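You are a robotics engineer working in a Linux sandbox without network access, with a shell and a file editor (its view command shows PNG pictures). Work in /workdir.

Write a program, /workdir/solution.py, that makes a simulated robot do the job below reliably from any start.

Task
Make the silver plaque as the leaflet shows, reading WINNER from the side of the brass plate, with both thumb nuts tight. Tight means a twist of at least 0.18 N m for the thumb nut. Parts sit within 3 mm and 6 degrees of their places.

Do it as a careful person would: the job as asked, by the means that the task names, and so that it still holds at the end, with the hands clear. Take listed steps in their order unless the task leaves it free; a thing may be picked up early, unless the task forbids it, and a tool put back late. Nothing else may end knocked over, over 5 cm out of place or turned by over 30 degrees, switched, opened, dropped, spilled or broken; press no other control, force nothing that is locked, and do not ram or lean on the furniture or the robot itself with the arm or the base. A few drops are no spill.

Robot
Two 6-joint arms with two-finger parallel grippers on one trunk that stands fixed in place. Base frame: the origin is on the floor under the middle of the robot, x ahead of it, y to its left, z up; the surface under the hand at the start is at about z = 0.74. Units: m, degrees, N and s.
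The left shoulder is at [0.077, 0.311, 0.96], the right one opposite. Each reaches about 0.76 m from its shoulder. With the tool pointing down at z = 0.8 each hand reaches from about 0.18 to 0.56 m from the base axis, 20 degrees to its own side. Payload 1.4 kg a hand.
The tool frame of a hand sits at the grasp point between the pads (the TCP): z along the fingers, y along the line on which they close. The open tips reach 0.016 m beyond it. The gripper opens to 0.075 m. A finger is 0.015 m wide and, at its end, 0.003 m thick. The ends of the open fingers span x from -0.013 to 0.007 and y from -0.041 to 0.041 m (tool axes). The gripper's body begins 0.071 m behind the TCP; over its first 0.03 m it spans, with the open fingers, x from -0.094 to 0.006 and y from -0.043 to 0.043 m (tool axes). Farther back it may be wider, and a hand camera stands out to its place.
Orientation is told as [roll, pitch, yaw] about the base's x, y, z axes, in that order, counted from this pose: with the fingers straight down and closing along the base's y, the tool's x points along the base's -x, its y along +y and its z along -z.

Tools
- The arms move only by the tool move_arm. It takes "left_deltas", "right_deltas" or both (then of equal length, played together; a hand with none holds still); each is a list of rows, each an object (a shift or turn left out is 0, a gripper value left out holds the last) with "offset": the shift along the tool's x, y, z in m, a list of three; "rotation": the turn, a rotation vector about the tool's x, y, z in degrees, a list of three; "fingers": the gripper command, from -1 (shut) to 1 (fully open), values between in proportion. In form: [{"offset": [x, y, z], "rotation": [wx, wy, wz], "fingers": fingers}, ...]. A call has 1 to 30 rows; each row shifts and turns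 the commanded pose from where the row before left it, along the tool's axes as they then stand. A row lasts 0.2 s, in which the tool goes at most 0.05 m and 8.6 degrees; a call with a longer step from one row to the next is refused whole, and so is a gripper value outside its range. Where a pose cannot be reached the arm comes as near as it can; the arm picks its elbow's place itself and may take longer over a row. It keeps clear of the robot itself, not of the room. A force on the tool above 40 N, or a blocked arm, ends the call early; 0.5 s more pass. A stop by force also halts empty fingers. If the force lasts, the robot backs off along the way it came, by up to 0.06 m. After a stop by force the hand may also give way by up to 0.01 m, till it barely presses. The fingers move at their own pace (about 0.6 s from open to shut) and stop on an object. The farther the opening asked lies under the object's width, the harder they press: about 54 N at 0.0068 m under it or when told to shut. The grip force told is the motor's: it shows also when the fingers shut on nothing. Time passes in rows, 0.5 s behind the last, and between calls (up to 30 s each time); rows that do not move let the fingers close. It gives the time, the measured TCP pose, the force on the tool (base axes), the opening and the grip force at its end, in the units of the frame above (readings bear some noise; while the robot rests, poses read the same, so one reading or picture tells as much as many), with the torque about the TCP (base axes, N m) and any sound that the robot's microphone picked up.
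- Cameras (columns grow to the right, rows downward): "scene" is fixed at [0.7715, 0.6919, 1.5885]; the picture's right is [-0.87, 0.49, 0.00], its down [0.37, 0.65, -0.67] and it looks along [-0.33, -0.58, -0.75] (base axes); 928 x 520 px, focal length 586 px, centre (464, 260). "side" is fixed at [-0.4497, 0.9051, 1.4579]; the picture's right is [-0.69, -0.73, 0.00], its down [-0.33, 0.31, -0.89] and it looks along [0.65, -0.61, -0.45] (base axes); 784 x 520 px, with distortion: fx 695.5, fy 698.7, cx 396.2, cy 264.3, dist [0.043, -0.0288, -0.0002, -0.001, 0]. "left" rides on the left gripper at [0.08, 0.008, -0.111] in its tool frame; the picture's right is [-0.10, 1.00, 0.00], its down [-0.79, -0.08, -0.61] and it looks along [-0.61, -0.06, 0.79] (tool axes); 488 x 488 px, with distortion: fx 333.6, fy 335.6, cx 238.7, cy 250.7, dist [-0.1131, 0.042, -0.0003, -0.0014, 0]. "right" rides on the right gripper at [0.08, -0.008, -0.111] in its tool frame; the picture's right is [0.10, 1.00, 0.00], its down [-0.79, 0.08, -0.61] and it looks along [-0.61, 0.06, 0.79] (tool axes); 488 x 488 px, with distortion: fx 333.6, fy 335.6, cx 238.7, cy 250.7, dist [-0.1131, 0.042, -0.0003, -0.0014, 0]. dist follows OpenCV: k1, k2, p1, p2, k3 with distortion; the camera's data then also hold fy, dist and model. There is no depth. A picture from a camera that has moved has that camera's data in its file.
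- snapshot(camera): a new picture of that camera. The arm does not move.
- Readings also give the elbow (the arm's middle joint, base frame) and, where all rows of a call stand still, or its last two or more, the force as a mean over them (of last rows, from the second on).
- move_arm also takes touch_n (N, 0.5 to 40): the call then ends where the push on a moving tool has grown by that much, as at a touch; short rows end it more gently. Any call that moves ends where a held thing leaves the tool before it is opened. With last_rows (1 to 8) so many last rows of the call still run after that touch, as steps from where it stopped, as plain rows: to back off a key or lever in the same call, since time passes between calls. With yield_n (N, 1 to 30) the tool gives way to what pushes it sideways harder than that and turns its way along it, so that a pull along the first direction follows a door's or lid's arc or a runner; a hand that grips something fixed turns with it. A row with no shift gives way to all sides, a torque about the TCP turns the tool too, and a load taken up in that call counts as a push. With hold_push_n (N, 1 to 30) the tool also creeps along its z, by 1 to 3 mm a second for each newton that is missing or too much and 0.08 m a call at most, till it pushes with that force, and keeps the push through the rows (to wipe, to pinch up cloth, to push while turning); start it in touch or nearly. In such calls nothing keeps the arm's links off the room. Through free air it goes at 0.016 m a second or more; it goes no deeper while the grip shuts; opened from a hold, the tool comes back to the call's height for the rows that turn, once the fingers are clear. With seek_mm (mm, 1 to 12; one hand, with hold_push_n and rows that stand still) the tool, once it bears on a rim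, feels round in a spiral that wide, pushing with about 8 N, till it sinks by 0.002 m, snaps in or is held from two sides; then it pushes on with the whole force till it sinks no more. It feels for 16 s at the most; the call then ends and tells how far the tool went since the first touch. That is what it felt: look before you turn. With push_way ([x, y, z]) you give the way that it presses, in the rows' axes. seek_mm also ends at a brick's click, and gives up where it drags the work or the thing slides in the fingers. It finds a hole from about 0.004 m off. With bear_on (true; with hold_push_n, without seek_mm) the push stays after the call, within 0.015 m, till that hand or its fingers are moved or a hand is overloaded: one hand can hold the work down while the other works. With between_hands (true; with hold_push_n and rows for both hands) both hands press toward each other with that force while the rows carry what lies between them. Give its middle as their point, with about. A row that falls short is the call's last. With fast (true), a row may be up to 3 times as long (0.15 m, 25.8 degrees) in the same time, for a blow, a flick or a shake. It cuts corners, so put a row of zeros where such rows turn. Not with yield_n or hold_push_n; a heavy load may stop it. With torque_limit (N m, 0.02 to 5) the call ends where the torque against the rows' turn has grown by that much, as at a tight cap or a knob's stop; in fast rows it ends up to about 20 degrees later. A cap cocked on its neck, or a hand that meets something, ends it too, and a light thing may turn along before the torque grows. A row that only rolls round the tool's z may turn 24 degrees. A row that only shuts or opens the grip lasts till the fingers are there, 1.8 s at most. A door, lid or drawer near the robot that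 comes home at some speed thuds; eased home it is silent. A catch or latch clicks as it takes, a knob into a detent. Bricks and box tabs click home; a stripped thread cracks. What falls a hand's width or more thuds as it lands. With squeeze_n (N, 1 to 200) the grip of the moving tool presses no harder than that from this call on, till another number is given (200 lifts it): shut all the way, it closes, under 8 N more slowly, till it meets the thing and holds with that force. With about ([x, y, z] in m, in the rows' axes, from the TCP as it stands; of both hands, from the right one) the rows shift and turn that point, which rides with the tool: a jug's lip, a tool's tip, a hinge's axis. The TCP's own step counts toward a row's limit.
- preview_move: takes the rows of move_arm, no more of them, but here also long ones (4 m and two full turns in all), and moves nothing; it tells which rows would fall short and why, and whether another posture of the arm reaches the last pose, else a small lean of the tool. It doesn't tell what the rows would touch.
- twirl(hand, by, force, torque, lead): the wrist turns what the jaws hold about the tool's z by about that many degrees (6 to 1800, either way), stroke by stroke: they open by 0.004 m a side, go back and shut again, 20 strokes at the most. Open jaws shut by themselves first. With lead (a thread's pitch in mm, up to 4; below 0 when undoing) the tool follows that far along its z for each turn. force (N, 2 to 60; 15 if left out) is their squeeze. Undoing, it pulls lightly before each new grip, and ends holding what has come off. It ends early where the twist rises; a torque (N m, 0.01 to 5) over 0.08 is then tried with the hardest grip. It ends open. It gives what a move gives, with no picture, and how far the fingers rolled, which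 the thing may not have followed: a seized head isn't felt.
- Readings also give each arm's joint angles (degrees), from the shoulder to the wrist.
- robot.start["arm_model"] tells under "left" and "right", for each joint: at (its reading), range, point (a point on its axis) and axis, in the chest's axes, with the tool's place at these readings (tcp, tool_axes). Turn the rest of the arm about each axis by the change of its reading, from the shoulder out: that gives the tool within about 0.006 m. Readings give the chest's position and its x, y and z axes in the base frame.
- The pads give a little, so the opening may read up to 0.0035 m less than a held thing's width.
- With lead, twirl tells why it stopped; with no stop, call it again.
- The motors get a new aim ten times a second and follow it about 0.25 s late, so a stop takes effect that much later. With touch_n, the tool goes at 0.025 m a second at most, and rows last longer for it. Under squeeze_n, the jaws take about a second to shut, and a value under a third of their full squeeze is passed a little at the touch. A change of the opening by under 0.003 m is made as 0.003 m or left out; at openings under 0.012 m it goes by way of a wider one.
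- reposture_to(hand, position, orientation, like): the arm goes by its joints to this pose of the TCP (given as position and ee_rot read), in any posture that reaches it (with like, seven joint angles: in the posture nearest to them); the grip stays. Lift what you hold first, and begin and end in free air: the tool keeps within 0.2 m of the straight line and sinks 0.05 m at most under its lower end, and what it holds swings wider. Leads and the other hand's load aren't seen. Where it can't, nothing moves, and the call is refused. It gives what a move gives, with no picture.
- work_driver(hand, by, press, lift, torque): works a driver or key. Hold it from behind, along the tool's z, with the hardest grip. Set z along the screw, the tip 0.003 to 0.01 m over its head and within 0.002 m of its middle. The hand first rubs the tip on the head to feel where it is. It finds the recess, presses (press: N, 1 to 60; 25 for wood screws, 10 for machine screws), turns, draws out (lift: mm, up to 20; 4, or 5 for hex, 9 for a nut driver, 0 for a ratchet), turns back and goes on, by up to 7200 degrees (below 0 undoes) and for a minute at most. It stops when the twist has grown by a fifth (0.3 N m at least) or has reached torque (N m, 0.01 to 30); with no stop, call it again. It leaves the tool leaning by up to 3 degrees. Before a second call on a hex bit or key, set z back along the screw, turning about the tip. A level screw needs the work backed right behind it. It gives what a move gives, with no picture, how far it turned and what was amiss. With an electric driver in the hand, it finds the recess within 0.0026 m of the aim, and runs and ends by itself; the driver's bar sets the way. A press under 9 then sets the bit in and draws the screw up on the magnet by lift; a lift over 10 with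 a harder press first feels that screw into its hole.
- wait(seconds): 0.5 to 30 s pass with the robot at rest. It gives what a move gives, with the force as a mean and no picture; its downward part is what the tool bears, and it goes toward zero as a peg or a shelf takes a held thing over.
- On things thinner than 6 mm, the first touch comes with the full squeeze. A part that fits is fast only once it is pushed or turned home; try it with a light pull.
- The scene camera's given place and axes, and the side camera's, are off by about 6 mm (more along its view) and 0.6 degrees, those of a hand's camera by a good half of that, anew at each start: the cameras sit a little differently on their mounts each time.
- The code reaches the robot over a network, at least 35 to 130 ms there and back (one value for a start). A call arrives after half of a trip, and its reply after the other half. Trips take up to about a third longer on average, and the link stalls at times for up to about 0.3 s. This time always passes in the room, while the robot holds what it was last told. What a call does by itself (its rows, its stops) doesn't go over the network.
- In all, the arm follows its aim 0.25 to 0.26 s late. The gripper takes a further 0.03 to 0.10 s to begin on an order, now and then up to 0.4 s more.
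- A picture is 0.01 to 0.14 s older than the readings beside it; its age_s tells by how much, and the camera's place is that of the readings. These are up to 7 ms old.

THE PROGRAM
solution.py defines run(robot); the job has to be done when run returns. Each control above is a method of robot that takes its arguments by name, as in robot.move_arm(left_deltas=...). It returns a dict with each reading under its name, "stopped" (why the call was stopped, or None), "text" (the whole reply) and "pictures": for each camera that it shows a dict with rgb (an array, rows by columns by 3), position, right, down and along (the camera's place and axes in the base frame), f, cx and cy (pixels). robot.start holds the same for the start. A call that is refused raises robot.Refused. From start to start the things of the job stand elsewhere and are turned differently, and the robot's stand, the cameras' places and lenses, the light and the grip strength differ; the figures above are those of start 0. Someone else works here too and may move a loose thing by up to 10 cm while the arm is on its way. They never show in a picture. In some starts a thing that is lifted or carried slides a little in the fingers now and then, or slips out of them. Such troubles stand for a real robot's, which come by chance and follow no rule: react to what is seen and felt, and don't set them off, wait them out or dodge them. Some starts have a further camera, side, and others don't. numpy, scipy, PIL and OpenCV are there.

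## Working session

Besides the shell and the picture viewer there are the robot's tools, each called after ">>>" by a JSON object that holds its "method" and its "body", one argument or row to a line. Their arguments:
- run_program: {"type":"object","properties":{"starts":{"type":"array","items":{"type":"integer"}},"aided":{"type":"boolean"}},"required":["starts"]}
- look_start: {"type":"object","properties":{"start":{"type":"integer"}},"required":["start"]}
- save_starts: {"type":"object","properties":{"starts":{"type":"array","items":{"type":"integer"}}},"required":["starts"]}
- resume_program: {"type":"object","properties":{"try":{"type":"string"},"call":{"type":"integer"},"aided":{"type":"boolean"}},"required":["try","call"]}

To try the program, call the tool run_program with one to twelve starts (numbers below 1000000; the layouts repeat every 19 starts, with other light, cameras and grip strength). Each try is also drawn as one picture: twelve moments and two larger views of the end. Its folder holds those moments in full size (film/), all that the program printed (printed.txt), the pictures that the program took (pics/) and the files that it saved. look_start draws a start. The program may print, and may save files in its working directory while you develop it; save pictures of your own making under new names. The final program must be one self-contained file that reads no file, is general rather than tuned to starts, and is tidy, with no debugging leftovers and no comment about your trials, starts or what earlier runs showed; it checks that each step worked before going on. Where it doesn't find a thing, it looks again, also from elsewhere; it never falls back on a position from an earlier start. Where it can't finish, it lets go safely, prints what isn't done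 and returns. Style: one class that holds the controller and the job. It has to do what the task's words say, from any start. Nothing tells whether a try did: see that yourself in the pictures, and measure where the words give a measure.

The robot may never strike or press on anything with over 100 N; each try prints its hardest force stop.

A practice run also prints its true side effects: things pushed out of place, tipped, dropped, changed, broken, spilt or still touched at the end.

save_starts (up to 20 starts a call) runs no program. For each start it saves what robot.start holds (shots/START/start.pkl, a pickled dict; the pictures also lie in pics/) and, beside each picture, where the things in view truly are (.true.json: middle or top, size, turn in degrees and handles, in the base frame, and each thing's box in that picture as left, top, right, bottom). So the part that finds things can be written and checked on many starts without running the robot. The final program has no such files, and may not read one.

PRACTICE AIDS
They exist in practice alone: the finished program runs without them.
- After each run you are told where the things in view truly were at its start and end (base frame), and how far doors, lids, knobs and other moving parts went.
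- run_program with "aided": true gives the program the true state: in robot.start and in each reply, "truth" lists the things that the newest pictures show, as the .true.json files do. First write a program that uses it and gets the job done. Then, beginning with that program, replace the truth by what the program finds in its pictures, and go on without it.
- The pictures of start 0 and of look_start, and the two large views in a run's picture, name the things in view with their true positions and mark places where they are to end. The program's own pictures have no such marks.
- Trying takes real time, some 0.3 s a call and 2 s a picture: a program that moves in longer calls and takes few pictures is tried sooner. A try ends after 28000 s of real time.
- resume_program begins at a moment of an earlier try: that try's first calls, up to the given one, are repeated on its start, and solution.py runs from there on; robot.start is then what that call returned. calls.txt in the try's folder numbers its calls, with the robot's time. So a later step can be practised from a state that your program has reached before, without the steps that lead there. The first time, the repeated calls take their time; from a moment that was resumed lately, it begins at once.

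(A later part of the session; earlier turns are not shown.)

```bash
cd /workdir; cat src/e_find.py src/f_move.py
```

```text
    # --------------------------------------------------------- finding parts

    def loose(self, *kinds):
        """The tiles and nuts that lie about."""
        return [name for name, thing in self.things.items()
                if thing.parent is None and thing.kind in (kinds or (*STROKES, 'nut'))]

    def middle(self, name):
        return carry(self.where(name), self.things[name].model.middle)[0]

    def relief(self, points, names):
        """The height of the highest of these things over each point."""
        heights = np.full(len(points), TABLE)
        for planes in self.planes(names):
            slope = planes[:, 2] + 1e-12
            crossing = -(points[:, :2] @ planes[:, :2].T + planes[:, 3]) / slope
            top, bottom = crossing[:, slope > 0].min(1), crossing[:, slope < 0].max(1)
            heights = np.where(top > bottom, np.maximum(heights, top), heights)
        return heights

    def likeness(self, view, poses):
        """How much tiles at these poses in the camera's frame look like each sign."""
        patches = lookup(view.layers[INK], self.project(view, carry(poses, TILE_GRID)))
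        patches = unit(patches - patches.mean(-1, keepdims=True))
        return patches @ np.array([MODELS[kind].pattern for kind in STROKES]).T

    def lay(self, view, pixel, shape, turns, anchor):
        """Poses for a part that rests in each of these turns and shows its anchor point at the pixel."""
        height, ground = TABLE + 0.009, [name for name in self.things if name in ('mat', 'rest', *BIG)]
        for _ in range(2):
            height = self.relief(self.back_project(view, pixel, height + 0.015), ground)[0]
        offsets = turns[:, :3, :3] @ anchor
        heights = height + offsets[:, 2] - carry(turns, shape.points)[..., 2].min(1)
        poses = turns.copy()
        poses[:, :3, 3] = self.back_project(view, np.tile(pixel, (len(turns), 1)), heights[:, None]) - offsets
        return poses

    @staticmethod
    def resting_doubt(pose, sideways, yaw):
        """A part that lies flat is sure in height and tilt; one that leans is not."""
        flat = abs(pose[2, 2]) > 0.9999
        return spread([sideways, sideways, 0.5 if flat else 4], [0.5 if flat else 7] * 2 + [yaw])

    def best_fit(self, view, guesses, sideways, yaw):
        """The best of some (kind, pose, bonus) guesses after fitting, as (score, kind, pose, doubt)."""
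        camera, blockers = self.where(view.camera), self.blockers(view)
        best = (0, None, None, None)
        for kind, pose, bonus in guesses:
            doubt = self.resting_doubt(pose, sideways, yaw)
            result = self.fit(view, MODELS[kind], inv(camera) @ pose, turned(doubt, pose), blockers)
            if result is None or result.count < 25:
                continue
            score = result.share + bonus - 0.003 * result.strain
            if kind not in ('nut', 'blank'):
                score = (score + self.likeness(view, result.pose)[list(STROKES).index(kind)]) / 2
            if score > best[0]:
                best = score, kind, camera @ result.pose, self.resting_doubt(pose, 10, 10)
        return best

    def outline_poses(self, view, pixels, back):
        """The resting poses in which a tile's front or back best fills a patch, with a bonus for lying flat."""
        ways = circle(1) / np.linalg.norm(circle(1)[0])
        extent = (pixels @ ways.T).max(0) + 0.4
        centre = extent @ ways / 8
        face = cloud(oblong(26, 30), 0, 16)[1 - back::2]
        poses = self.lay(view, centre, MODELS['blank'], TILE_TURNS @ turn('x', 180 * back), face.mean(0))
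        seen = inv(self.where(view.camera)) @ poses
        corners = self.project(view, carry(seen, face))
        misfit = np.abs((corners @ ways.T).max(1) - extent).mean(1) / (extent - ways @ centre).mean()
        bonus = np.where(np.abs(poses[:, 2, 2]) > 0.99, 0, -0.06)
        facing = (seen[:, :3, 2] * unit(seen[:, :3, 3])).sum(1) * (2 * back - 1) > 0.25
        chosen = np.argsort(np.where(facing, misfit - bonus * (not back), np.inf))[:40]
        return poses[chosen], bonus[chosen]

    def identify_tile(self, view, pixels):
        """Matches the outline of a blue patch, then the sign on it; a patch without one is a tile's back."""
        hull = cv2.convexHull(pixels)
        if len(pixels) > 0.92 * (cv2.contourArea(hull) + cv2.arcLength(hull, True) / 4):
            poses, _ = self.outline_poses(view, pixels, True)
            return self.best_fit(view, [('blank', pose, -0.1) for pose in poses[:24:2]], 2, 6)
        poses, bonus = self.outline_poses(view, pixels, False)
        poses = poses[:, None] @ [shift(x, y) for x, y in product((-1.3, 0, 1.3), repeat=2)]
        likeness = self.likeness(view, inv(self.where(view.camera)) @ poses) + bonus[:, None, None]
        guesses = []
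        for k, nudge, sign in zip(*np.unravel_index(np.argsort(-likeness, None)[:80], likeness.shape)):
            kind, pose = list(STROKES)[sign], poses[k, nudge]
            if likeness[k, nudge, sign] > max(0.4, likeness.max() - 0.2) and not any(
                    kind == other and bonus[k] == extra and abs(pose[:3, 0] @ known[:3, 0]) > 0.9
                    for other, known, extra in guesses):
                guesses.append((kind, pose, bonus[k]))
        return self.best_fit(view, guesses[:6], 2, 6)

    def identify_nut(self, view, pixels):
        """Tries a nut standing on either end, then leaning and lying."""
        poses = self.lay(view, pixels.mean(0), MODELS['nut'], NUT_TURNS, np.array([0, 0, 14 * MM]))
        guesses = [('nut', pose, 0 if abs(pose[2, 2]) > 0.99 else -0.05) for pose in poses]
        best = self.best_fit(view, guesses[:2], 4, 8)
        return best if best[0] > 0.85 else max(best, self.best_fit(view, guesses[2:], 4, 8), key=lambda b: b[0])

    def patches(self, view, mask):
        """The pixels of those patches of a mask, whole or in pieces, that could be a small part in the open."""
        _, labels, stats, _ = cv2.connectedComponentsWithStats(np.uint8(mask))
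        pieces = [cv2.findNonZero(np.uint8(labels == k))[:, 0] for k in np.argsort(-stats[:, 4])
                  if k and stats[k, 4] >= 5]
        camera = self.where(view.camera)
        screens = np.concatenate([self.blockers(view)[0], self.planes(['leaflet'], view.camera)])
        while pieces:
            pixels, others, pieces = pieces[0], pieces[1:], []
            point = self.back_project(view, pixels.mean(0), TABLE + 0.025)
            scale = view.lens[0, 0] * MM / carry(inv(camera), point)[0, 2]
            for piece in others:
                if 2 * cv2.minEnclosingCircle(np.vstack([pixels, piece]))[1] < 44 * scale:
                    pixels = np.vstack([pixels, piece])
                else:
                    pieces.append(piece)
            x, y, _ = carry(inv(self.where('bench')), point)[0] / MM
            if scale > 0.6 and 18 < np.ptp(pixels, axis=0).max() / scale < 58 and len(pixels) > 30 * scale ** 2 \
                    and abs(x) < 540 and -150 < y < 460 and not self.hidden(carry(inv(camera), point), screens)[0]:
                yield pixels

    def discover(self, view, known):
        """Adds the tiles and nuts that the picture shows besides the known things."""
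        r, g, b = np.moveaxis(cv2.GaussianBlur(view.rgb, (0, 0), 0.8), 2, 0)
        free = np.ones(r.shape, np.uint8)
        for name in known:
            self.blank_out(view, free, name)
        blue = (b - (r + g) / 2 > 0.36 * (b + 10)) & (b > 1.2 * g)
        brass = (g - b - 0.5 * np.abs(r - g) > 0.27 * (g + 10)) & (r > 0.7 * g)
        for mask, identify in ((blue, self.identify_tile), (brass, self.identify_nut)):
            for pixels in list(self.patches(view, mask & (free > 0)))[:8]:
                score, kind, pose, doubt = identify(view, pixels)
                self.trial = score, kind, pose, pixels.mean(0)
                if score < 0.68:
                    continue
                middle = carry(pose, MODELS[kind].middle)[0]
                for name in self.loose():
                    if name not in known and np.linalg.norm(self.middle(name) - middle) < 0.022:
                        self.forget(name)
                self.found += 1
                name = f'{kind} {self.found}'
                self.add(name, kind, None, pose, doubt)
                if self.track(view, name):
                    self.blank_out(view, free, name)
                    known.append(name)
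                else:
                    self.forget(name)

    def blank_out(self, view, mask, name):
        """Clears a mask where the thing shows blue or brass."""
        thing = self.things[name]
        patches = [thing.model.points] if hasattr(thing.model, 'middle') else []
        if name == 'base':
            patches = [cloud(oblong(124, 30, y=-47), 0, 1)] + [cloud(circle(6, x), 0, 30) for x in (-STUD, STUD)]
        for points in patches:
            points = carry(inv(self.where(view.camera)) @ self.where(name), points)
            if points[:, 2].min() > 0.02:
                hull = cv2.convexHull(np.int32(self.project(view, points).round()))
                cv2.fillConvexPoly(mask, hull, 0)
                cv2.polylines(mask, [hull], True, 0, 3)

    def snapshot(self, hand):
        picture = self.robot.snapshot(camera=hand)['pictures'][hand]
        view = self.make_view(hand, picture)
        self.fade_slack(hand)
        return view

    def doubt(self, name):
        """How far a thing may have been nudged without notice, along its parent's axes."""
        if self.root(name):
            return spread(4, 7)
        if name in BIG:
            return spread([4, 4, 0.1], [0.05, 0.02, 1])
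        if name in self.fitted('nut'):
            return spread([0.1, 0.1, 2], [0.5, 0.5, 0])
        if name in self.fitted(*STROKES):
            return spread([0.5, 0.5, 2], [2, 2, 0.5])
        return self.resting_doubt(self.where(name), 5, 12)

    def study(self, view, search=True):
        """Tracks all that the picture shows; tells for each thing in sight whether it is there."""
        if self.arms[view.hand].opening > OPEN - 0.6:
            self.track(view, f'{view.hand} jaws')
        small = [name for name, thing in self.things.items() if hasattr(thing.model, 'middle')]
        camera = self.where(view.camera)[:3, 3]
        names = [name for name in BIG if name in self.things]
        names += [name for name in small if np.linalg.norm(self.middle(name) - camera) < 0.45]
        sights = {name: self.track(view, name) for name in names}
        missing = [name for name in names if sights[name] is False]
        if missing and not any(sights[name] for name in names if self.root(name) != view.hand):
            slots = self.arms[view.hand].slots
            self.cov[slots, slots][-6:, -6:] += np.diag(3 * SLACK) ** 2
            sights.update({name: self.track(view, name) for name in missing})
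        for name in missing:
            if not sights[name] and (name in BIG or np.linalg.norm(self.middle(name) - camera) < 0.3):
                sights[name] = self.track(view, name, self.doubt(name))
        if search:
            gone = [name for name in self.loose() if sights.get(name) is False]
            self.discover(view, [name for name in ['base', *small] if name not in gone])
        return sights

    def look(self, hand, search=False):
        return self.study(self.snapshot(hand), search)

    # ---------------------------------------------------------------- motion

    def call(self, control, **arguments):
        """Runs one of the robot's controls and takes in its readings."""
        self.state = getattr(self.robot, control)(**arguments)
        for hand in HANDS:
            self.take_readings(hand)
        return self.state

    def play(self, paths, openings=None, **options):
        """Sends joint aims, a list for each hand, as rows; False if the robot stopped early."""
        openings = openings or {}
        poses = {hand: [self.chain(hand, q)[0] for q in (self.arms[hand].aim, *path)] for hand, path in paths.items()}
        rows = {hand: [] for hand in paths}
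        aims = {hand: [] for hand in paths}
        for k in range(max(map(len, paths.values()))):
            ends = {hand: [poses[hand][min(j, len(poses[hand]) - 1)] for j in (k, k + 1)] for hand in paths}
            gaps = {hand: gap(*ends[hand]) for hand in paths}
            parts = 1 + int(max(max(np.linalg.norm(six[:3]) / 0.049, np.linalg.norm(six[3:]) / (8.5 * DEG))
                                for six in gaps.values()) / (3 if options.get('fast') else 1))
            for hand, part in product(paths, range(parts)):
                six = gap(step(gaps[hand] * part / parts), step(gaps[hand] * (part + 1) / parts))
                row = {'offset': six[:3].tolist(), 'rotation': (six[3:] / DEG).tolist()}
                if hand in openings:
                    row['fingers'] = float(np.clip(2 * openings[hand] / OPEN - 1, -1, 1))
                rows[hand].append(row)
                aims[hand].append(paths[hand][min(k, len(paths[hand]) - 1)])
        for first in range(0, len(next(iter(rows.values()))), 30):
            for hand in paths:
                self.arms[hand].aim = aims[hand][first:first + 30][-1]
            reply = self.call('move_arm', **{f'{hand}_deltas': rows[hand][first:first + 30] for hand in paths},
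                              **options)
            if reply['stopped']:
                for hand in paths:
                    self.anchor(hand, self.arms[hand].q)
                return False
        for hand in paths:
            self.arms[hand].aim = paths[hand][-1]
        return True

    def anchor(self, hand, q):
        """Tells the robot its aim outright: after a stop it is unknown, and over many rows it drifts."""
        self.arms[hand].aim = q.copy()
        pose = self.chain(hand, q)[0] @ DOWN
        with suppress(self.robot.Refused):
            self.call('reposture_to', hand=hand, position=pose[:3, 3].tolist(), like=np.insert(q / DEG, 2, 0).tolist(),
                      orientation=Rotation.from_matrix(pose[:3, :3]).as_euler('xyz', degrees=True).tolist())

    def give(self, hand, q, press):
        """How far the joints yield to the load, and to pressing down with that force."""
        pose, axes, points = self.chain(hand, q)
        return np.cross(axes, pose[:3, 3] - points)[:, 2] * (self.arms[hand].weight - press) / STIFFNESS

    def lead(self, hand, path, press):
        """Aims that run ahead of a joint path by as much as load and friction hold each joint back."""
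        arm = self.arms[hand]
        changes = np.diff([arm.q, *path], axis=0)
        return [self.bounded(hand, q + self.give(hand, q, force) + arm.lag * np.tanh(change / (0.02 * DEG)))
                for q, change, force in zip(path, changes, np.broadcast_to(press, len(path)))]

    def follow(self, paths, openings=None, press=0, **options):
        """Goes along joint paths; an empty hand learns from its arrival how much the joints lag."""
< truncated lines 266-274 >
... np.where(telling, arm.lag + 0.1 * (lag - arm.lag), arm.lag)
        return done

    def sweep(self, ways, **options):
        """Takes the tools through lists of true poses, one pose a row."""
        paths = {}
        for hand, poses in ways.items():
            arm = self.arms[hand]
            push = np.tanh((self.angles(hand, poses[-1], arm.push) - arm.q) / (0.1 * DEG))
            paths[hand] = [self.angles(hand, shift(*arm.trim) @ pose, push) for pose in poses]
        return self.follow(paths, **options)

    def glide(self, targets, pace=6, **options):
        """Moves the tools straight to true poses, by pace millimetres a row at most."""
        gaps = {hand: gap(self.where(hand), target) for hand, target in targets.items()}
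        count = 2 + int(max(np.linalg.norm(six * [1, 1, 1, 0.12, 0.12, 0.12]) for six in gaps.values()) / (pace * MM))
        return self.sweep({hand: [self.where(hand) @ step(six * k / count) for k in range(1, count + 1)]
                           for hand, six in gaps.items()}, **options)

    def nudge(self, shifts):
        """Shifts the tools sideways (tool axes) by the wrists alone, which go in finer steps than the arms."""
        paths = {}
        for hand, wanted in shifts.items():
            arm = self.arms[hand]
            change = np.zeros(6)
            change[3:5] = np.linalg.lstsq(self.tool(hand)[1][:2, 3:5], wanted[:2], rcond=0.2)[0]
            stuck = np.maximum(0.7 * arm.lag - (arm.aim - arm.q) * np.sign(change), 0)
            paths[hand] = [self.bounded(hand, arm.aim + 0.9 * change + stuck * np.tanh(change / (0.15 * DEG)))]
        return self.play(paths)

    def settle(self, targets, tolerance):
        """Corrects the tools' positions to a tolerance in millimetres; False if one stays far off."""
        for tries_left in range(5, -1, -1):
            misses = {hand: gap(self.where(hand), target)[:3] for hand, target in targets.items()}
            coarse = [hand for hand, miss in misses.items() if abs(miss[2]) > 2.5 * MM or np.hypot(*miss[:2]) > 5 * MM]
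            fine = {hand: miss for hand, miss in misses.items() if np.hypot(*miss[:2]) > tolerance * MM}
            if not tries_left or not (coarse or fine):
                return max(map(np.linalg.norm, misses.values())) < 4.5 * MM
            if not (self.glide({hand: targets[hand] for hand in coarse}) if coarse else self.nudge(fine)):
                return False

    def land(self, targets, heights):
        """Lowers the tools gently from heights (mm) above their targets, and trims later moves by what they miss."""
        done = self.glide({hand: shift(z=heights[hand]) @ target for hand, target in targets.items()}, 4) \
            and self.glide(targets, 4, press=0.3)
        for hand, target in targets.items():
            arm = self.arms[hand]
            miss = (self.where(hand) - target)[:3, 3] / MM
            self.say('   land', hand[0], heights[hand], 'miss', miss, 'trim', arm.trim)
            arm.trim = np.clip(arm.trim - 0.7 * miss[:2] * bool(heights[hand]), -6, 6)
        return done

    def sink(self, targets, heights):
        """Lands held holes on the studs, and circles those that stay up on the tips."""
        if not self.land(targets, heights):
            return False
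        ways = {hand: [offset @ target for offset in SPIRAL] for hand, target in targets.items()
                if heights[hand] and (self.where(hand) - target)[2, 3] > 4 * MM}
        return not ways or self.sweep(ways, press=0.4)

    def fingers(self, openings, **options):
        return self.play({hand: [self.arms[hand].aim] for hand in openings}, openings, **options)

    def held(self, hand):
        return [name for name, thing in self.things.items()
                if thing.parent == hand and hasattr(thing.model, 'points')]

    def clearance(self, hand, poses, opening, ignore=(), load=True):
        """The least distance (mm) of the hand and its load from all else, for each tool pose."""
        fingers = FINGER_POINTS + [0, opening / 2 * MM, 0]
        points = np.vstack([fingers, fingers * [1, -1, 1], PALM_POINTS] + [
            carry(self.things[name].local, self.things[name].model.points) for name in self.held(hand) if load])
        margins = np.zeros(len(points))
        margins[2 * len(fingers):][:len(PALM_POINTS)] = 6 * MM
        planes = self.planes([name for name in self.things if self.root(name) != hand and name not in ignore])
        least = []
        for pose in poses:
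            near = planes[(planes @ pose[:, 3]).max(1) < 0.25] @ pose
            distances = (near[..., :3] @ points.T + near[..., 3:]).max(1) - margins
            least.append(distances.min(initial=0.1) / MM)
        return np.array(least)

    def hoist(self, hand, q, height):
        """The posture with the arm swung up at the shoulder until the tool is at that height."""
        q = q.copy()
        for _ in range(40):
            if self.actual(hand, q)[0][2, 3] >= height:
                break
            q = self.bounded(hand, q + np.array([0, -1, 0, 0.6, 0, 0]) * DEG)
        return q

    def route(self, hand, goal, opening):
        """A joint path to the goal: the lowest one that keeps clear, else the clearest."""
        start = self.arms[hand].q
        best = (-np.inf, None)
        for height in (0, 0.82, 0.85, 0.88, 0.93, 1.0):
            corners = [start, self.hoist(hand, start, height), self.hoist(hand, goal, height), goal]
            path = []
            for a, b in zip(corners, corners[1:]):
                count = int(np.ceil(np.abs((b - a) * [1.9, 1.9, 1.6, 1, 1, 1]).max() / (6.5 * DEG)))
                path += [a + (b - a) * k / count for k in range(1, count + 1)]
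            path = path or [goal]
            poses = [self.actual(hand, q)[0] for q in (start, *path)]
            clear = self.clearance(hand, poses, opening)
            away = [np.linalg.norm(poses[end][:3, 3] - np.array(poses)[:, :3, 3], axis=1) / MM for end in (0, -1)]
            needed = np.minimum(26, np.minimum(clear[0] + 0.3 * away[0], clear[-1] + 0.3 * away[1]) - 4)
            margin = (clear - needed).min()
            if margin > best[0]:
                best = margin, path
            if margin >= 0:
                break
        return best[1]

    def travel(self, targets, openings=None):
        """Takes the tools round all obstacles to true poses."""
        paths = {}
        for hand, target in targets.items():
            opening = max(self.arms[hand].opening, (openings or {}).get(hand, 0))
            path = self.route(hand, self.angles(hand, target), opening)
            before = [self.arms[hand].q, *path][-2]
            paths[hand] = path[:-1] + [before + (path[-1] - before) * share for share in (0.6, 0.88, 1)]
        return self.follow(paths, openings)

    def park(self, *hands):
        targets = {hand: shift(270, 450 * self.arms[hand].side, 950) @ DOWN for hand in hands}
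        targets = {hand: pose for hand, pose in targets.items()
                   if np.linalg.norm(gap(self.where(hand), pose)[:3]) > 0.04}
        if targets:
            self.travel(targets)

    def vantage(self, hand, point, distance, facing=UP, yaw=None, tilt=None):
        """A tool pose that shows the point from about that distance (m), with its cost."""
        count = 1500
        angles = self.random.uniform([-140, -40, -35], [140, 45, 35], (count, 3))
        poses = np.array([turn('z', z) @ turn('y', -y) @ turn('x', x) @ DOWN for z, y, x in angles])
        cameras = poses @ self.things[f'{hand} camera'].local
        rays = np.c_[self.random.uniform([-0.2, -0.4], [0.2, -0.12], (count, 2)), np.ones(count)]
        rays = unit((cameras[:, :3, :3] @ rays[..., None])[..., 0])
        ranges = distance * self.random.uniform(1, 1.7, count)
        poses[:, :3, 3] = point - rays * ranges[:, None] - cameras[:, :3, 3]
        q, cost = self.postures(hand, poses)
        cost = cost + 2 * ranges / distance - 4 * np.minimum(-rays @ facing, 0.9) \
            + 0.4 * np.abs(q - self.arms[hand].q).max(1)
        for wanted, angle in zip((yaw, tilt), angles.T):
            cost += 0 if wanted is None else np.abs(angle - wanted) / 15
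        for k in np.argsort(cost)[:150]:
            if np.isfinite(cost[k]) and self.clearance(hand, poses[k:k + 1], OPEN)[0] > 24:
                return poses[k], cost[k]
        return None, np.inf

    def inspect(self, point, distance, hands=HANDS, facing=UP):
        """Looks at a point, from where it faces, with the hand that does it best; gives the view, or None."""
        options = {hand: self.vantage(hand, point, distance, facing) for hand in hands}
        hand = min(options, key=lambda name: options[name][1])
        if options[hand][0] is None:
            return None
        self.park(HANDS[hand == 'left'])
        self.travel({hand: options[hand][0]}, {hand: OPEN})
        view = self.snapshot(hand)
        view.sights = self.study(view)
        return view

    # ----------------------------------------------------------------- survey

    def on_bench(self, x, y, z=0):
        """A point in the base frame, from millimetres along the row and away from the rest's middle."""
        return (self.where('bench') @ shift(x, y, z))[:3, 3]

    def find_bench(self, views):
        """Places the work's furniture by the red strip; False if the pictures do not show it."""
        points = []
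        for view in views:
            r, g, b = np.moveaxis(cv2.GaussianBlur(view.rgb, (0, 0), 1), 2, 0)
            count, labels, stats, _ = cv2.connectedComponentsWithStats(np.uint8((r > 2 * g) & (r > 1.8 * b) & (r > 50)))
            if count > 1 and stats[1:, 4].max() > 1200:
                pieces = 1 + np.flatnonzero(stats[1:, 4] > 0.3 * stats[1:, 4].max())
                points.append(self.back_project(view, np.argwhere(np.isin(labels, pieces))[:, ::-1], TABLE + 0.029))
        if not points:
            return False
        x = np.mean([np.median(cloud_[:, 0]) for cloud_ in points])
        low, high = np.percentile(np.vstack(points)[:, 1], [1, 99])
        if high - low < 0.28:
            return False
        self.add('bench', 'camera', None, shift(x / MM - 43, (low + high) / 2 / MM, TABLE / MM + 9) @ turn('z', -90),
                 spread([15, 15, 0.1], [0.02, 0.02, 1]))
        for name, y, z in (('rest', 0, 0), ('mat', 0, 0), ('leaflet', 0, 0),
                           ('window', -45, 12), ('backing', 43, 12), ('base', HOME, 24)):
            self.add(name, 'base 0' if name == 'base' else name, 'bench', shift(0, y, z),
                     spread([2, 2, 0.15], [0.1, 0.03, 0.5]) * (name in BIG))
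        return True

    def calibrate(self):
        """Finds the work, and learns the arms' errors from the strips as seen in different postures."""
        for x, y in ((350, 190), (420, 150), (300, 260)):
            self.travel({hand: shift(x, y * self.arms[hand].side, 970) @ DOWN for hand in HANDS},
                        dict.fromkeys(HANDS, OPEN))
            shots = [(self.snapshot(hand), self.state, self.arms[hand].aim) for hand in HANDS]
            if self.find_bench([shot[0] for shot in shots]):
                break
        else:
            return False
        prior = self.cov.copy()
        for view, _, _ in shots:
            self.study(view, search=False)
        for hand, other in (HANDS, HANDS[::-1]):
            side = self.arms[hand].side
            self.park(other)
            for along, distance, yaw, tilt in ((150, 0.24, 75, -10), (120, 0.2, 0, 30), (140, 0.19, -75, 0)):
                pose, _ = self.vantage(hand, self.on_bench(-side * along, 20, 20), distance, yaw=yaw * side, tilt=tilt)
                if pose is not None:
                    self.travel({hand: pose})
                    shots.append((self.snapshot(hand), self.state, self.arms[hand].aim))
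                    self.study(shots[-1][0], search=False)
        now = self.state, {hand: self.arms[hand].aim for hand in HANDS}
        for _ in range(2):
            size = len(prior)
            self.cov[:size, :size] = prior
            for view, self.state, self.arms[view.hand].aim in shots:
                self.take_readings(view.hand)
                self.fade_slack(view.hand)
                self.study(view, search=False)
        self.state = now[0]
        for hand in HANDS:
            self.arms[hand].aim = now[1][hand]
            self.take_readings(hand)
        return True

    def search(self, place, enough):
        """Looks over the table at a slant, beginning near a place, until enough is found."""
        spots = [self.on_bench(x, y, 10) for x in (-420, -280, -100, 100, 280, 420) for y in (-40, 110, 270)]
        for spot in sorted(spots, key=lambda point: np.linalg.norm(point - place)):
            if not enough():
                self.say('search', spot / MM)
                self.inspect(spot, 0.2, facing=self.random.choice(SLANTS))

    def survey(self):
        """Looks over both sides of the mat for the tiles and nuts, and further if some are missing."""
        def enough():
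            needed = ['nut', 'nut', *TILES.values()]
            return sum(max(needed.count(kind) - len(self.loose(kind)), 0) for kind in set(needed)) \
                <= len(self.loose('blank'))

        for hand in HANDS:
            for x, y in ((280, -40), (350, 40), (270, 110), (350, 190), (290, 260)):
                self.inspect(self.on_bench(-x * self.arms[hand].side, y, 10), 0.25, [hand])
        self.search(self.on_bench(420, 0), enough)
        self.say(self.loose())
        return bool(self.loose())

    def find(self, kind, place):
        """The loose part nearest to a place that is or may be of that kind; None if none is found."""
        def candidates():
            return self.loose(kind) or self.loose('blank') * (kind != 'nut')

        self.search(place, candidates)
        return min(candidates(), key=lambda name: np.linalg.norm(self.middle(name) - place), default=None)

    def confirm(self, name):
        """Looks for a fitted part from two other places; True if it is where it should be."""
        self.say('RECOVER confirm', name)
        views = (self.inspect(self.middle(name), distance) for distance in (0.2, 0.16))
        return any(view and view.sights.get(name) for view in views)

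    def relocate(self, name):
        """Looks at both ends of a long thing, allowing ever more for its having moved; True once both are seen."""
        for reach in (8, 20, 45):
            seen = 0
            for hand in HANDS:
                end = self.where(name) @ shift(-150 * self.arms[hand].side)
                view = self.inspect(end[:3, 3], 0.22 + 2 * reach * MM, [hand])
                if view is not None:
                    seen += bool(view.sights[name]
                                 or self.track(view, name, spread([reach, reach, 6], [5, 2, reach / 3])))
            self.say('relocate', name, reach, seen)
            if seen == 2:
                return True
        return False
```

```bash
cd /workdir; cat dev/cal.py tmp/t64.py tmp/t66.py
```

```text
"""offline calibration on stored shots"""
import sys;sys.path.insert(0,'/workdir/dev')
from off import *
def runs():
    out=[]
    for d in sorted(glob.glob('/workdir/runs/0*')):
        if glob.glob(d+'/dbg/0002.pkl') and glob.glob(d+'/dbg/0017.pkl') and d.split('/')[-1][:3]>='012': out.append(d.split('/')[-1])
    return out
def load(run):
    fs=sorted(glob.glob(f'/workdir/runs/{run}/dbg/*.pkl'))[:8]
    m,_=state(fs[0]);shots=[]
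    for f in fs:
        k,v=state(f);v.n=int(f[-8:-4]);shots.append((v,k.state,k.arms[v.hand].aim))
    m.say=lambda *a:None
    return m,shots
def loud(m,log):
    def track(view,name,doubt=None):
        ok=PlaqueMaker.track(m,view,name,doubt);r=m.last
        if 'jaws' not in name or ok is False: log.append((view.n,name,doubt is not None,ok,r and r.share,r and r.strain))
        return ok
    m.track=track
def show(log):
    n=None
    for e in log:
        if e[0]!=n: print('\n  %2d'%e[0],end=' ');n=e[0]
        print('%s%s%s'%(e[1][:3],'*'*e[2],'()' if e[3] is None else '%s%.2f/%.0f'%('+' if e[3] else '-!',e[4],e[5])),end=' ')
    print()
import sys;sys.path.insert(0,'dev')
from cal import *
print(len(runs()),runs())
for run in sys.argv[1:]:
    m,shots=load(run);log=[];loud(m,log);print(run)
    m.find_bench([s[0] for s in shots[:2]]);prior=m.cov.copy();print(m.where('bench')[:3,3])
    for k in range(3):
        m.cov[:]=prior
        for view,m.state,m.arms[view.hand].aim in shots:
            m.take_readings(view.hand);m.fade_slack(view.hand);m.study(view,False)
        print([(n,gap(np.eye(4),m.things[n].local)/spread(1,1)) for n in BIG],m.where('bench')[:3,3])
        show(log);log.clear()
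"""calibration statistics: t66 seeds part"""
import sys;sys.path.insert(0,'dev')
from cal import *
seeds=eval(sys.argv[1]);R=runs()[int(sys.argv[2])::2] if sys.argv[2].isdigit() and len(sys.argv[2])==1 else sys.argv[2:]
for run in R:
  line=[]
  for seed in seeds:
    m,shots=load(run);log=[];loud(m,log);m.random=np.random.default_rng(seed)
    if not m.find_bench([s[0] for s in shots[:2]]): line.append('nobench');continue
    prior=m.cov.copy()
    for k in range(3):
        m.cov[:]=prior;log.clear()
        for view,m.state,m.arms[view.hand].aim in shots:
            m.take_readings(view.hand);m.fade_slack(view.hand);m.study(view,False)
        if k==0: first=sum(e[3] is False for e in log)
    ok=[e for e in log if e[3]];dev=max(np.abs(gap(shift(0,y,z),m.things[n].local)[:3]).max()/MM for n,y,z in(('window',-45,12),('backing',43,12),('base',171,24)))
    line.append('%d/%d min%.2f st%.0f d%.1f'%(first,sum(e[3] is False for e in log),min(e[4] for e in ok),np.mean([e[5] for e in ok]),dev))
  print(run,' | '.join(line),flush=True)
```

```bash
cd /workdir; cat src/g_hold.py; sed -n 1,230p src/h_job.py
```

```text
    # --------------------------------------------------------------- planning

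    def reach_costs(self, tools):
        """How awkward the tool's poses are for each hand."""
        costs = np.full((2, *tools.shape[:-2]), np.inf)
        downward = tools[..., 2, 2] < -0.55
        for k, hand in enumerate(HANDS):
            costs[k, downward] = self.postures(hand, tools[downward])[1]
        return costs

    def crowding(self, tools, ignore):
        """A quick, lenient cost of the tool's poses for what lies under the hand or blocks its camera's view."""
        cell = 5 * MM
        grid = np.mgrid[0:200, -160:160] * cell
        heights = self.relief(grid.reshape(2, -1).T, [name for name in self.things if name not in ignore])
        heights = cv2.erode(heights.reshape(grid.shape[1:]), np.ones((3, 3)))

        def depth(points):
            x, y, z = np.moveaxis(points, -1, 0)
            rows, columns = np.clip(np.int32(x / cell + 0.5), 0, 199), np.clip(np.int32(y / cell + 160.5), 0, 319)
            return (heights[rows, columns] - z).max(-1) / MM

        shares = np.array([[0.1], [0.2], [0.35], [0.5]]) * MM
        sight = carry(tools, shares * (80, 0, -111)) + shares * (0, 0, HOVER)
        return np.where(depth(carry(tools, HAND_CORNERS)) > 3.5, np.inf, 8 * (depth(sight) > 0))

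    def room(self, hand, tool, width, ignore):
        """The cost of a grasp for what stands near it and for like ones that failed, and the opening that suits it."""
        if not np.isfinite(self.postures(hand, shift(z=HOVER) @ tool)[1]):
            return np.inf, OPEN
        options, failed = [], sum(np.linalg.norm(gap(tool, pose) / spread(20, 20)) < 1 for pose in self.shunned)
        for side in (8.5, 6, 4, 2.5):
            clear = self.clearance(hand, [shift(z=3) @ tool], width + 2 * side, ignore, load=False)[0]
            options.append((4 * failed + 5 * np.exp(-min(clear, side) / 2) - 0.01 * side if clear > 0.5 else np.inf,
                            width + 2 * side))
            if clear > side:
                break
        return min(options)

    def plan(self, name, goals, spots=(), choices=None, hands=HANDS):
        """The first move of a cheap way to bring a thing to one of the goals, or None.

        The thing may be set down at spots on the way, to be taken anew or by the other hand.
        Only the grasps along the cheapest way are checked closely, again and again.
        """
        choices = choices or self.things[name].model.grasps
        ignore = [name] + [other for other, thing in self.things.items()
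                           if self.root(other) or (thing.parent, thing.kind) == (name, 'nut')]
        poses = np.array([self.where(name), *goals, *spots])
        tools, ends = poses[:, None] @ choices.poses, slice(1, 1 + len(goals))
        costs = self.reach_costs(tools) + choices.costs / 2
        costs[[hand not in hands for hand in HANDS]] = np.inf
        costs[:, ends] = 2 * costs[:, ends] + choices.fitting
        within = np.isfinite(costs).any(0)
        costs[:, within] += self.crowding(tools[within], ignore)
        useful = np.flatnonzero(np.isfinite(costs).any((0, 1)))
        costs, openings = np.float32(np.concatenate(costs[..., useful], 1)), {}
        for count in range(2000 * bool(len(useful))):
            way, total = cheapest_way(costs, ends)
            if not way:
                break
            for place, column in set(way) - set(openings):
                hand, k = HANDS[column // len(useful)], useful[column % len(useful)]
                cost, openings[place, column] = self.room(hand, tools[place, k], choices.widths[k], ignore)
                costs[place, column] += cost
            if sum(costs[case] for case in way) + REGRASP * (len(way) / 2 - 1) < total + 0.01 + count / 60:
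                place, column = way[1]
                k = useful[column % len(useful)]
                return SimpleNamespace(hand=HANDS[column // len(useful)], grasp=choices.poses[k], cost=total,
                                       width=choices.widths[k], place=place - 1, final=place < ends.stop,
                                       opening=openings[way[0]], release=openings[way[1]])
        return None

    def free_spots(self, name):
        """Poses on the bench in which a small part could be set down; one that is upright stays so."""
        shape = self.things[name].model
        grid = np.array([(x, y, 10, 1 / MM) for x in range(-338, 339, 26) for y in range(-80, 201, 25)]) * MM
        others = [other for other in self.things if other not in (name, 'mat') and not self.root(other)]
        planes = self.planes(others, 'bench')
        room = np.min([(planes @ (grid + [0, 0, z * MM, 0]).T).max(1).min(0) for z in (0, 15)], 0)
        rests = shape.rests[:1] if tilt_of(self.where(name)) < 45 else shape.rests
        turns = [turn('z', yaw) @ rest for rest in rests for yaw in range(0, 360, 45)]
        turns = [shift(z=-carry(pose, shape.points)[:, 2].min() / MM) @ pose for pose in turns]
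        return np.array([shift(x / MM, y / MM) @ pose for x, y, _, _ in grid[room > 0.03] for pose in turns])

    # --------------------------------------------------------------- handling

    def gripping(self, hand, width):
        """Whether the fingers press on something of about that width."""
        return abs(self.arms[hand].opening - width + 1) < 3.5 and self.state[f'{hand}_finger_force'] > 5

    def grip(self, name, moves, squeeze):
        """Shuts the hands on a thing; False if it is no longer there or is not caught."""
        def tools():
            return {move.hand: self.where(name) @ move.grasp for move in moves}

        def above():
            return {hand: hover(tool) for hand, tool in tools().items()}

        openings = {move.hand: move.opening for move in moves}
        self.park(*[hand for hand in HANDS if hand not in openings])
        for hand in openings:
            self.anchor(hand, self.arms[hand].aim)
        self.travel(above(), openings)
        for _ in range(3):
            if not any([self.look(hand).get(name) for hand in openings]) or name not in self.things:
                return False
            if all(np.linalg.norm((pose - self.where(hand))[:2, 3]) < 5 * MM for hand, pose in above().items()):
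                break
            self.glide(above())
        if self.glide(tools()) and self.settle(tools(), 1.5):
            self.fingers(dict.fromkeys(openings, 0), squeeze_n=squeeze)
            if all(self.gripping(move.hand, move.width) for move in moves):
                return True
        self.shunned += tools().values()
        self.let_go(openings)
        self.loosen(name, spread([2, 2, 0.2], [0.3, 0.3, 2]))
        return False

    def let_go(self, openings):
        """Takes the strain off the hands, opens them and lifts them clear."""
        for hand in openings:
            self.arms[hand].weight, self.arms[hand].trim = 0, np.zeros(2)
        self.play({hand: [self.arms[hand].q] for hand in openings})
        self.fingers(openings, squeeze_n=200)
        self.glide({hand: hover(self.where(hand)) for hand in openings}, 8)

    def caught(self, name, move):
        """The tool's pose on a thing that the fingers have centred and squared between them."""
        x, _, z = gap(move.grasp, self.relative(name, move.hand)[0])[:3] / MM
        return move.grasp @ shift(x, 0, z)

    def take(self, name, move):
        """Picks a thing up; from then on it rides on the hand."""
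        if not self.grip(name, [move], self.things[name].model.squeeze):
            return False
        arm, thing = self.arms[move.hand], self.things[name]
        thing.origin = self.where(name)
        self.attach(name, move.hand, spread([0.7, 0.5, 0.5], [0.7, 1, 0.7]), inv(self.caught(name, move)))
        arm.weight, arm.width, arm.release = thing.model.weight, move.width, move.opening
        return self.bring(name, shift(z=HOVER) @ self.where(name))

    def holder(self, name, pose):
        """The hand that holds a thing, with the tool's pose that gives the thing this pose."""
        thing = self.things[name]
        return {thing.parent: pose @ inv(thing.local)}

    def bring(self, name, pose, pace=6, **options):
        """Moves a held thing straight to a pose; False if the arm was stopped or the thing has left it."""
        hand = self.things[name].parent
        return self.glide(self.holder(name, pose), pace, **options) and self.gripping(hand, self.arms[hand].width)

    def convey(self, name, pose):
        """Takes a held thing round all obstacles to hover over a pose; False if it does not arrive in the hand."""
        hand = self.things[name].parent
        return self.travel(self.holder(name, shift(z=HOVER) @ pose)) and self.gripping(hand, self.arms[hand].width)

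    def leave(self, name, parent, opening, sigma):
        """Lets go of a held thing where it is."""
        hand = self.things[name].parent
        self.attach(name, parent, sigma)
        self.let_go({hand: opening})
        return self.look(hand).get(name)

    # ------------------------------------------------- the base and the strips

    def capped(self, name, hand):
        """Whether the thing is the base and has a nut at that hand's end."""
        return name == 'base' and bool(self.occupant(-self.arms[hand].side * STUD))

    def handle(self, name, hand, goal):
        """The move by which a hand takes its end of a long thing to a pose on the bench, or None."""
        handles = NUT_HANDLES if self.capped(name, hand) else self.things[name].model.handles
        return self.plan(name, [self.where('bench') @ goal], (), handles[-self.arms[hand].side], [hand])

    def take_up(self, name, goal):
        """Grips a long thing near both ends, so that it can be brought to a pose on the bench."""
        moves = [self.handle(name, hand, goal) for hand in HANDS]
        if None in moves or not self.grip(name, moves, 50):
            return False
        self.burden, self.things[name].origin = name, self.things[name].local
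        for move in moves:
            arm = self.arms[move.hand]
            arm.weight, arm.width, arm.release = self.things[name].model.weight / 2, move.width, move.release
            self.holds[move.hand] = self.relative(name, move.hand)[0] if name == 'base' else self.caught(name, move)
        return True

    def bearers(self, pose):
        """The tools' poses that give the thing in both hands this pose on the bench."""
        return {hand: self.where('bench') @ pose @ hold for hand, hold in self.holds.items()}

    def reckon(self, name):
        """Places the thing that both hands hold by where they are; False if one has lost it."""
        marks = np.eye(3) * 20 * MM
        own = np.vstack([carry(hold, marks) for hold in self.holds.values()])
        seen = np.vstack([carry(self.relative('bench', hand)[0], marks) for hand in self.holds])
        pose = np.eye(4)
        pose[:3, :3] = Rotation.align_vectors(seen - seen.mean(0), own - own.mean(0))[0].as_matrix()
        pose[:3, 3] = seen.mean(0) - pose[:3, :3] @ own.mean(0)
        self.attach(name, 'bench', spread(1, [1.5, 0.3, 0.3]), pose)
        return all(self.gripping(hand, self.arms[hand].width) for hand in self.holds)

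    def bear(self, name, pose, pace=6, **options):
        """Moves a thing with both hands to a pose on the bench."""
        done = self.glide(self.bearers(pose), pace, **options)
        return self.reckon(name) and done

    def heave(self, name, pose):
        """Bears a thing through the air, changing the weight that the hands allow for until it is truly there."""
        for _ in range(5):
            if not self.bear(name, pose):
                return False
            sags = {hand: (tool - self.where(hand))[2, 3] / MM for hand, tool in self.bearers(pose).items()}
            if max(map(abs, sags.values())) < 3.5:
                return True
            for hand, sag in sags.items():
                self.arms[hand].weight = np.clip(self.arms[hand].weight + 0.17 * sag, 0, 9)
        return max(sags.values()) < 6

    def ferry(self, name, goal, height):
        """Lifts the thing that both hands hold to that height, and carries it to above the goal."""
        start, end = level(self.things[name].local, height), level(goal, height)
        return all(self.heave(name, start @ step(gap(start, end) * share))
                   for share in ((0, 0.5, 1) if name == 'base' else (0, 1)))

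    def turn_back(self, name):
        """After a mishap, takes a strip back while a hand still has it, or lowers the base where it is."""
        thing = self.things[name]
        empty = [hand for hand in HANDS if not self.gripping(hand, self.arms[hand].width)]
        self.say('TURN BACK', name, empty)
        for hand in empty:
            self.arms[hand].weight = 0
            self.fingers({hand: self.arms[hand].release})
        if name == 'base':
            way = [level(thing.local, 30)]
        else:
            way = [level(thing.local, 72), level(thing.origin, 72), thing.origin] * (len(empty) < 2)
        for pose in way:
            self.bear(name, pose)

    def set_down(self, name):
        """Lowers the thing that both hands hold till it rests, and lets go; tells whether it is then seen."""
        load = np.mean([arm.weight for arm in self.arms.values()])
        self.glide({hand: self.where(hand) for hand in HANDS}, press=np.array([0.4, 0.9]) * load + 0.3)
        self.reckon(name)
        self.loosen(name, spread([1, 1, 1.5], [0.5, 0.3, 0.3]))
        self.holds = {}
        self.let_go({hand: self.arms[hand].release for hand in HANDS})
        return all([self.look(hand).get(name) for hand in HANDS]) or self.relocate(name)

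    def move_to(self, name, goal, height):
        """One try at carrying a long thing, at that height, to a pose on the bench."""
        if not self.take_up(name, goal):
            self.relocate(name)
            return False
        for hand, hold in self.holds.items():
            # A hand that holds a nut leans the way that tightens it.
            stud = shift(-self.arms[hand].side * STUD)
            self.holds[hand] = stud @ turn('z', -2 * self.capped(name, hand)) @ inv(stud) @ hold
        if not (self.ferry(name, goal, height) and self.bear(name, shift(z=1.5) @ goal, 4)):
            self.turn_back(name)
        seen = self.set_down(name)
        self.say('moved', name, gap(goal, self.things[name].local) / spread(1, 1))
        if not (seen and self.lies_at(name, goal)):
            return False
        self.lay_flat(name, goal[2, 3] / MM)
        return True

    def lies_at(self, name, pose):
        return (np.abs(gap(pose, self.things[name].local)) < spread([12, 9, 6], 4)).all()

    def berth(self):
        """The base's place on the rest: as far from the strips as both hands can still fit them."""
        for far in range(FAR, FAR - 13, -4):
            poses = self.where('bench') @ np.array([shift(0, far, z) for z in (34, 72)])
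            costs = [self.reach_costs(poses[:, None] @ MODELS['backing'].handles[end].poses)[k].sum(0)
                     for k, end in enumerate(ENDS)]
            if all(np.isfinite(cost).any() for cost in costs):
                break
        return shift(0, far, 34)

    def holes(self, name):
        """Where a strip's holes are from the feet of their studs (mm), left and right."""
        ends = np.array([(-STUD, 0, 0), (STUD, 0, 0)])
        return carry(self.relative('base', name)[0], ends * MM) / MM - ends

    def over_studs(self, holes):
        """The pose on the bench of a strip whose holes are there."""
        holes = np.broadcast_to(holes, (2, 3))
        _, swing, slope = (holes[1] - holes[0]) / (2 * STUD) / DEG
        return self.things['base'].local @ shift(*holes.mean(0)) @ turn('z', swing) @ turn('y', -slope)

    def watch(self, name):
        """Looks at a held thing, which may have slid in the fingers and nudged the base; gives all that is seen."""
        self.loosen(name, spread(0.3, [0.15, 0.4, 0.15]))
        self.loosen('base', spread([0.4, 0.4, 0], [0, 0, 0.1]))
        seen = {other for hand in self.holds or [self.root(name)] for other, sight in self.look(hand).items() if sight}
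        self.holds = {hand: self.relative(name, hand)[0] for hand in self.holds}
        {name, 'base'} <= seen or self.say('unseen in hand', {name, 'base'} - seen)
        return seen

    def thread(self, name, height):
        """Tries a held strip on the studs until both holes have dropped on, and lowers it."""
        for count in range(16):
            if name not in self.watch(name):
                return False
            holes = self.holes(name)
            self.say('holes', holes.ravel())
            low, off = holes[:, 2] < 23, np.linalg.norm(holes[:, :2], axis=1) > 10
            on = low & ~off
            if on.all():
                return self.bear(name, self.over_studs([0, 0, height + 1]), 4)
            if (low & off).any():
                holes[~on, 2] = 36
                self.bear(name, self.over_studs(holes))
            aims = np.c_[self.random.normal(0, min(count / 3, 2.5), (2, 2)) * ~on[:, None], [19, 19]]
            done = self.sink(self.bearers(self.over_studs(aims)), dict(zip(HANDS, 15 * ~on)))
            if not (self.reckon(name) and done):
                return False
        return False

    def fit_strip(self, name):
        """One try at putting a strip over the studs; once there, it counts as a part of the base."""
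        count = STRIPS.index(name)
        base = self.things['base']
        goal = base.local @ shift(z=count * STRIP)

        def seated():
            return (np.abs(self.holes(name) - [0, 0, count * STRIP]) < [7, 7, 6]).all()

        if not seated():
            if not self.take_up(name, goal):
                self.relocate(name)
                return False
            if not (self.ferry(name, goal, base.local[2, 3] / MM + 38) and self.thread(name, count * STRIP)):
                self.turn_back(name)
            seen = self.set_down(name)
            self.say('seated', self.holes(name).ravel())
            if not (seen and seated()):
                return False
        self.forget(name)
        base.kind = f'base {count + 1}'
        base.model = MODELS[base.kind]
        return True

    # ----------------------------------------------------- the nuts and tiles

    def fitted(self, *kinds):
        return [name for name, thing in self.things.items() if thing.parent == 'base' and thing.kind in kinds]

    def occupant(self, x):
        """The part that is fitted at that place along the base, if any."""
        return next((name for name in self.fitted('nut', *STROKES) if abs(self.things[name].local[0, 3] / MM - x) < 15),
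                    None)

    def fetch(self, name, goals):
        """Brings a small part to hover over one of the goals on the base; gives the last move, or None.

        A tile whose sign is unknown is only turned face up, to be read.
        """
        for _ in range(8):
            if self.things[name].kind == 'blank' and tilt_of(self.where(name)) < 45:
                break
            self.square_up(name)
            move = self.plan(name, self.where('base') @ goals)
            if move is None or move.cost > REGRASP + 1:
                spots = self.free_spots(name)
                move = self.plan(name, self.where('base') @ goals, self.where('bench') @ spots)
            self.say('fetch', name, self.middle(name) / MM, 'tilt %.0f' % tilt_of(self.where(name)), move and (move.hand, bool(move.final), round(float(move.cost), 1), move.opening))
            if move is None or not self.take(name, move):
                return None
            parent, move.goal = ('base', goals[move.place]) if move.final else ('bench', spots[move.place - len(goals)])
            if not self.convey(name, self.where(parent) @ move.goal):
                return None
            seen = self.watch(name)
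            if move.final:
                return move if 'base' in seen or 'base' in self.watch(name) else None
            if not (self.bring(name, self.where('bench') @ shift(z=0.5) @ move.goal, 4, press=0.5)
                    and self.leave(name, None, move.release, spread([2, 2, 0.7], [2, 2, 4])) is not False):
                return None
        return None

    def square_up(self, name):
        """A nut looks alike all round: turns its frame so that its y lies level, and keeps it out of the table."""
        thing = self.things[name]
        if thing.kind == 'nut':
            up, sunk = thing.local[2, :3], TABLE - carry(thing.local, thing.model.points)[:, 2].min()
            self.attach(name, None, spread(2, 3),
                        shift(z=max(sunk, 0) / MM) @ thing.local @ turn('z', np.arctan2(-up[1], -up[0]) / DEG))

    def recover(self, name):
        """After a failed try, puts the part back if it is still held, forgets it, and looks for it afresh."""
        hand, thing = self.root(name), self.things[name]
        self.say('RECOVER', name, hand, hand and self.arms[hand].opening)
```

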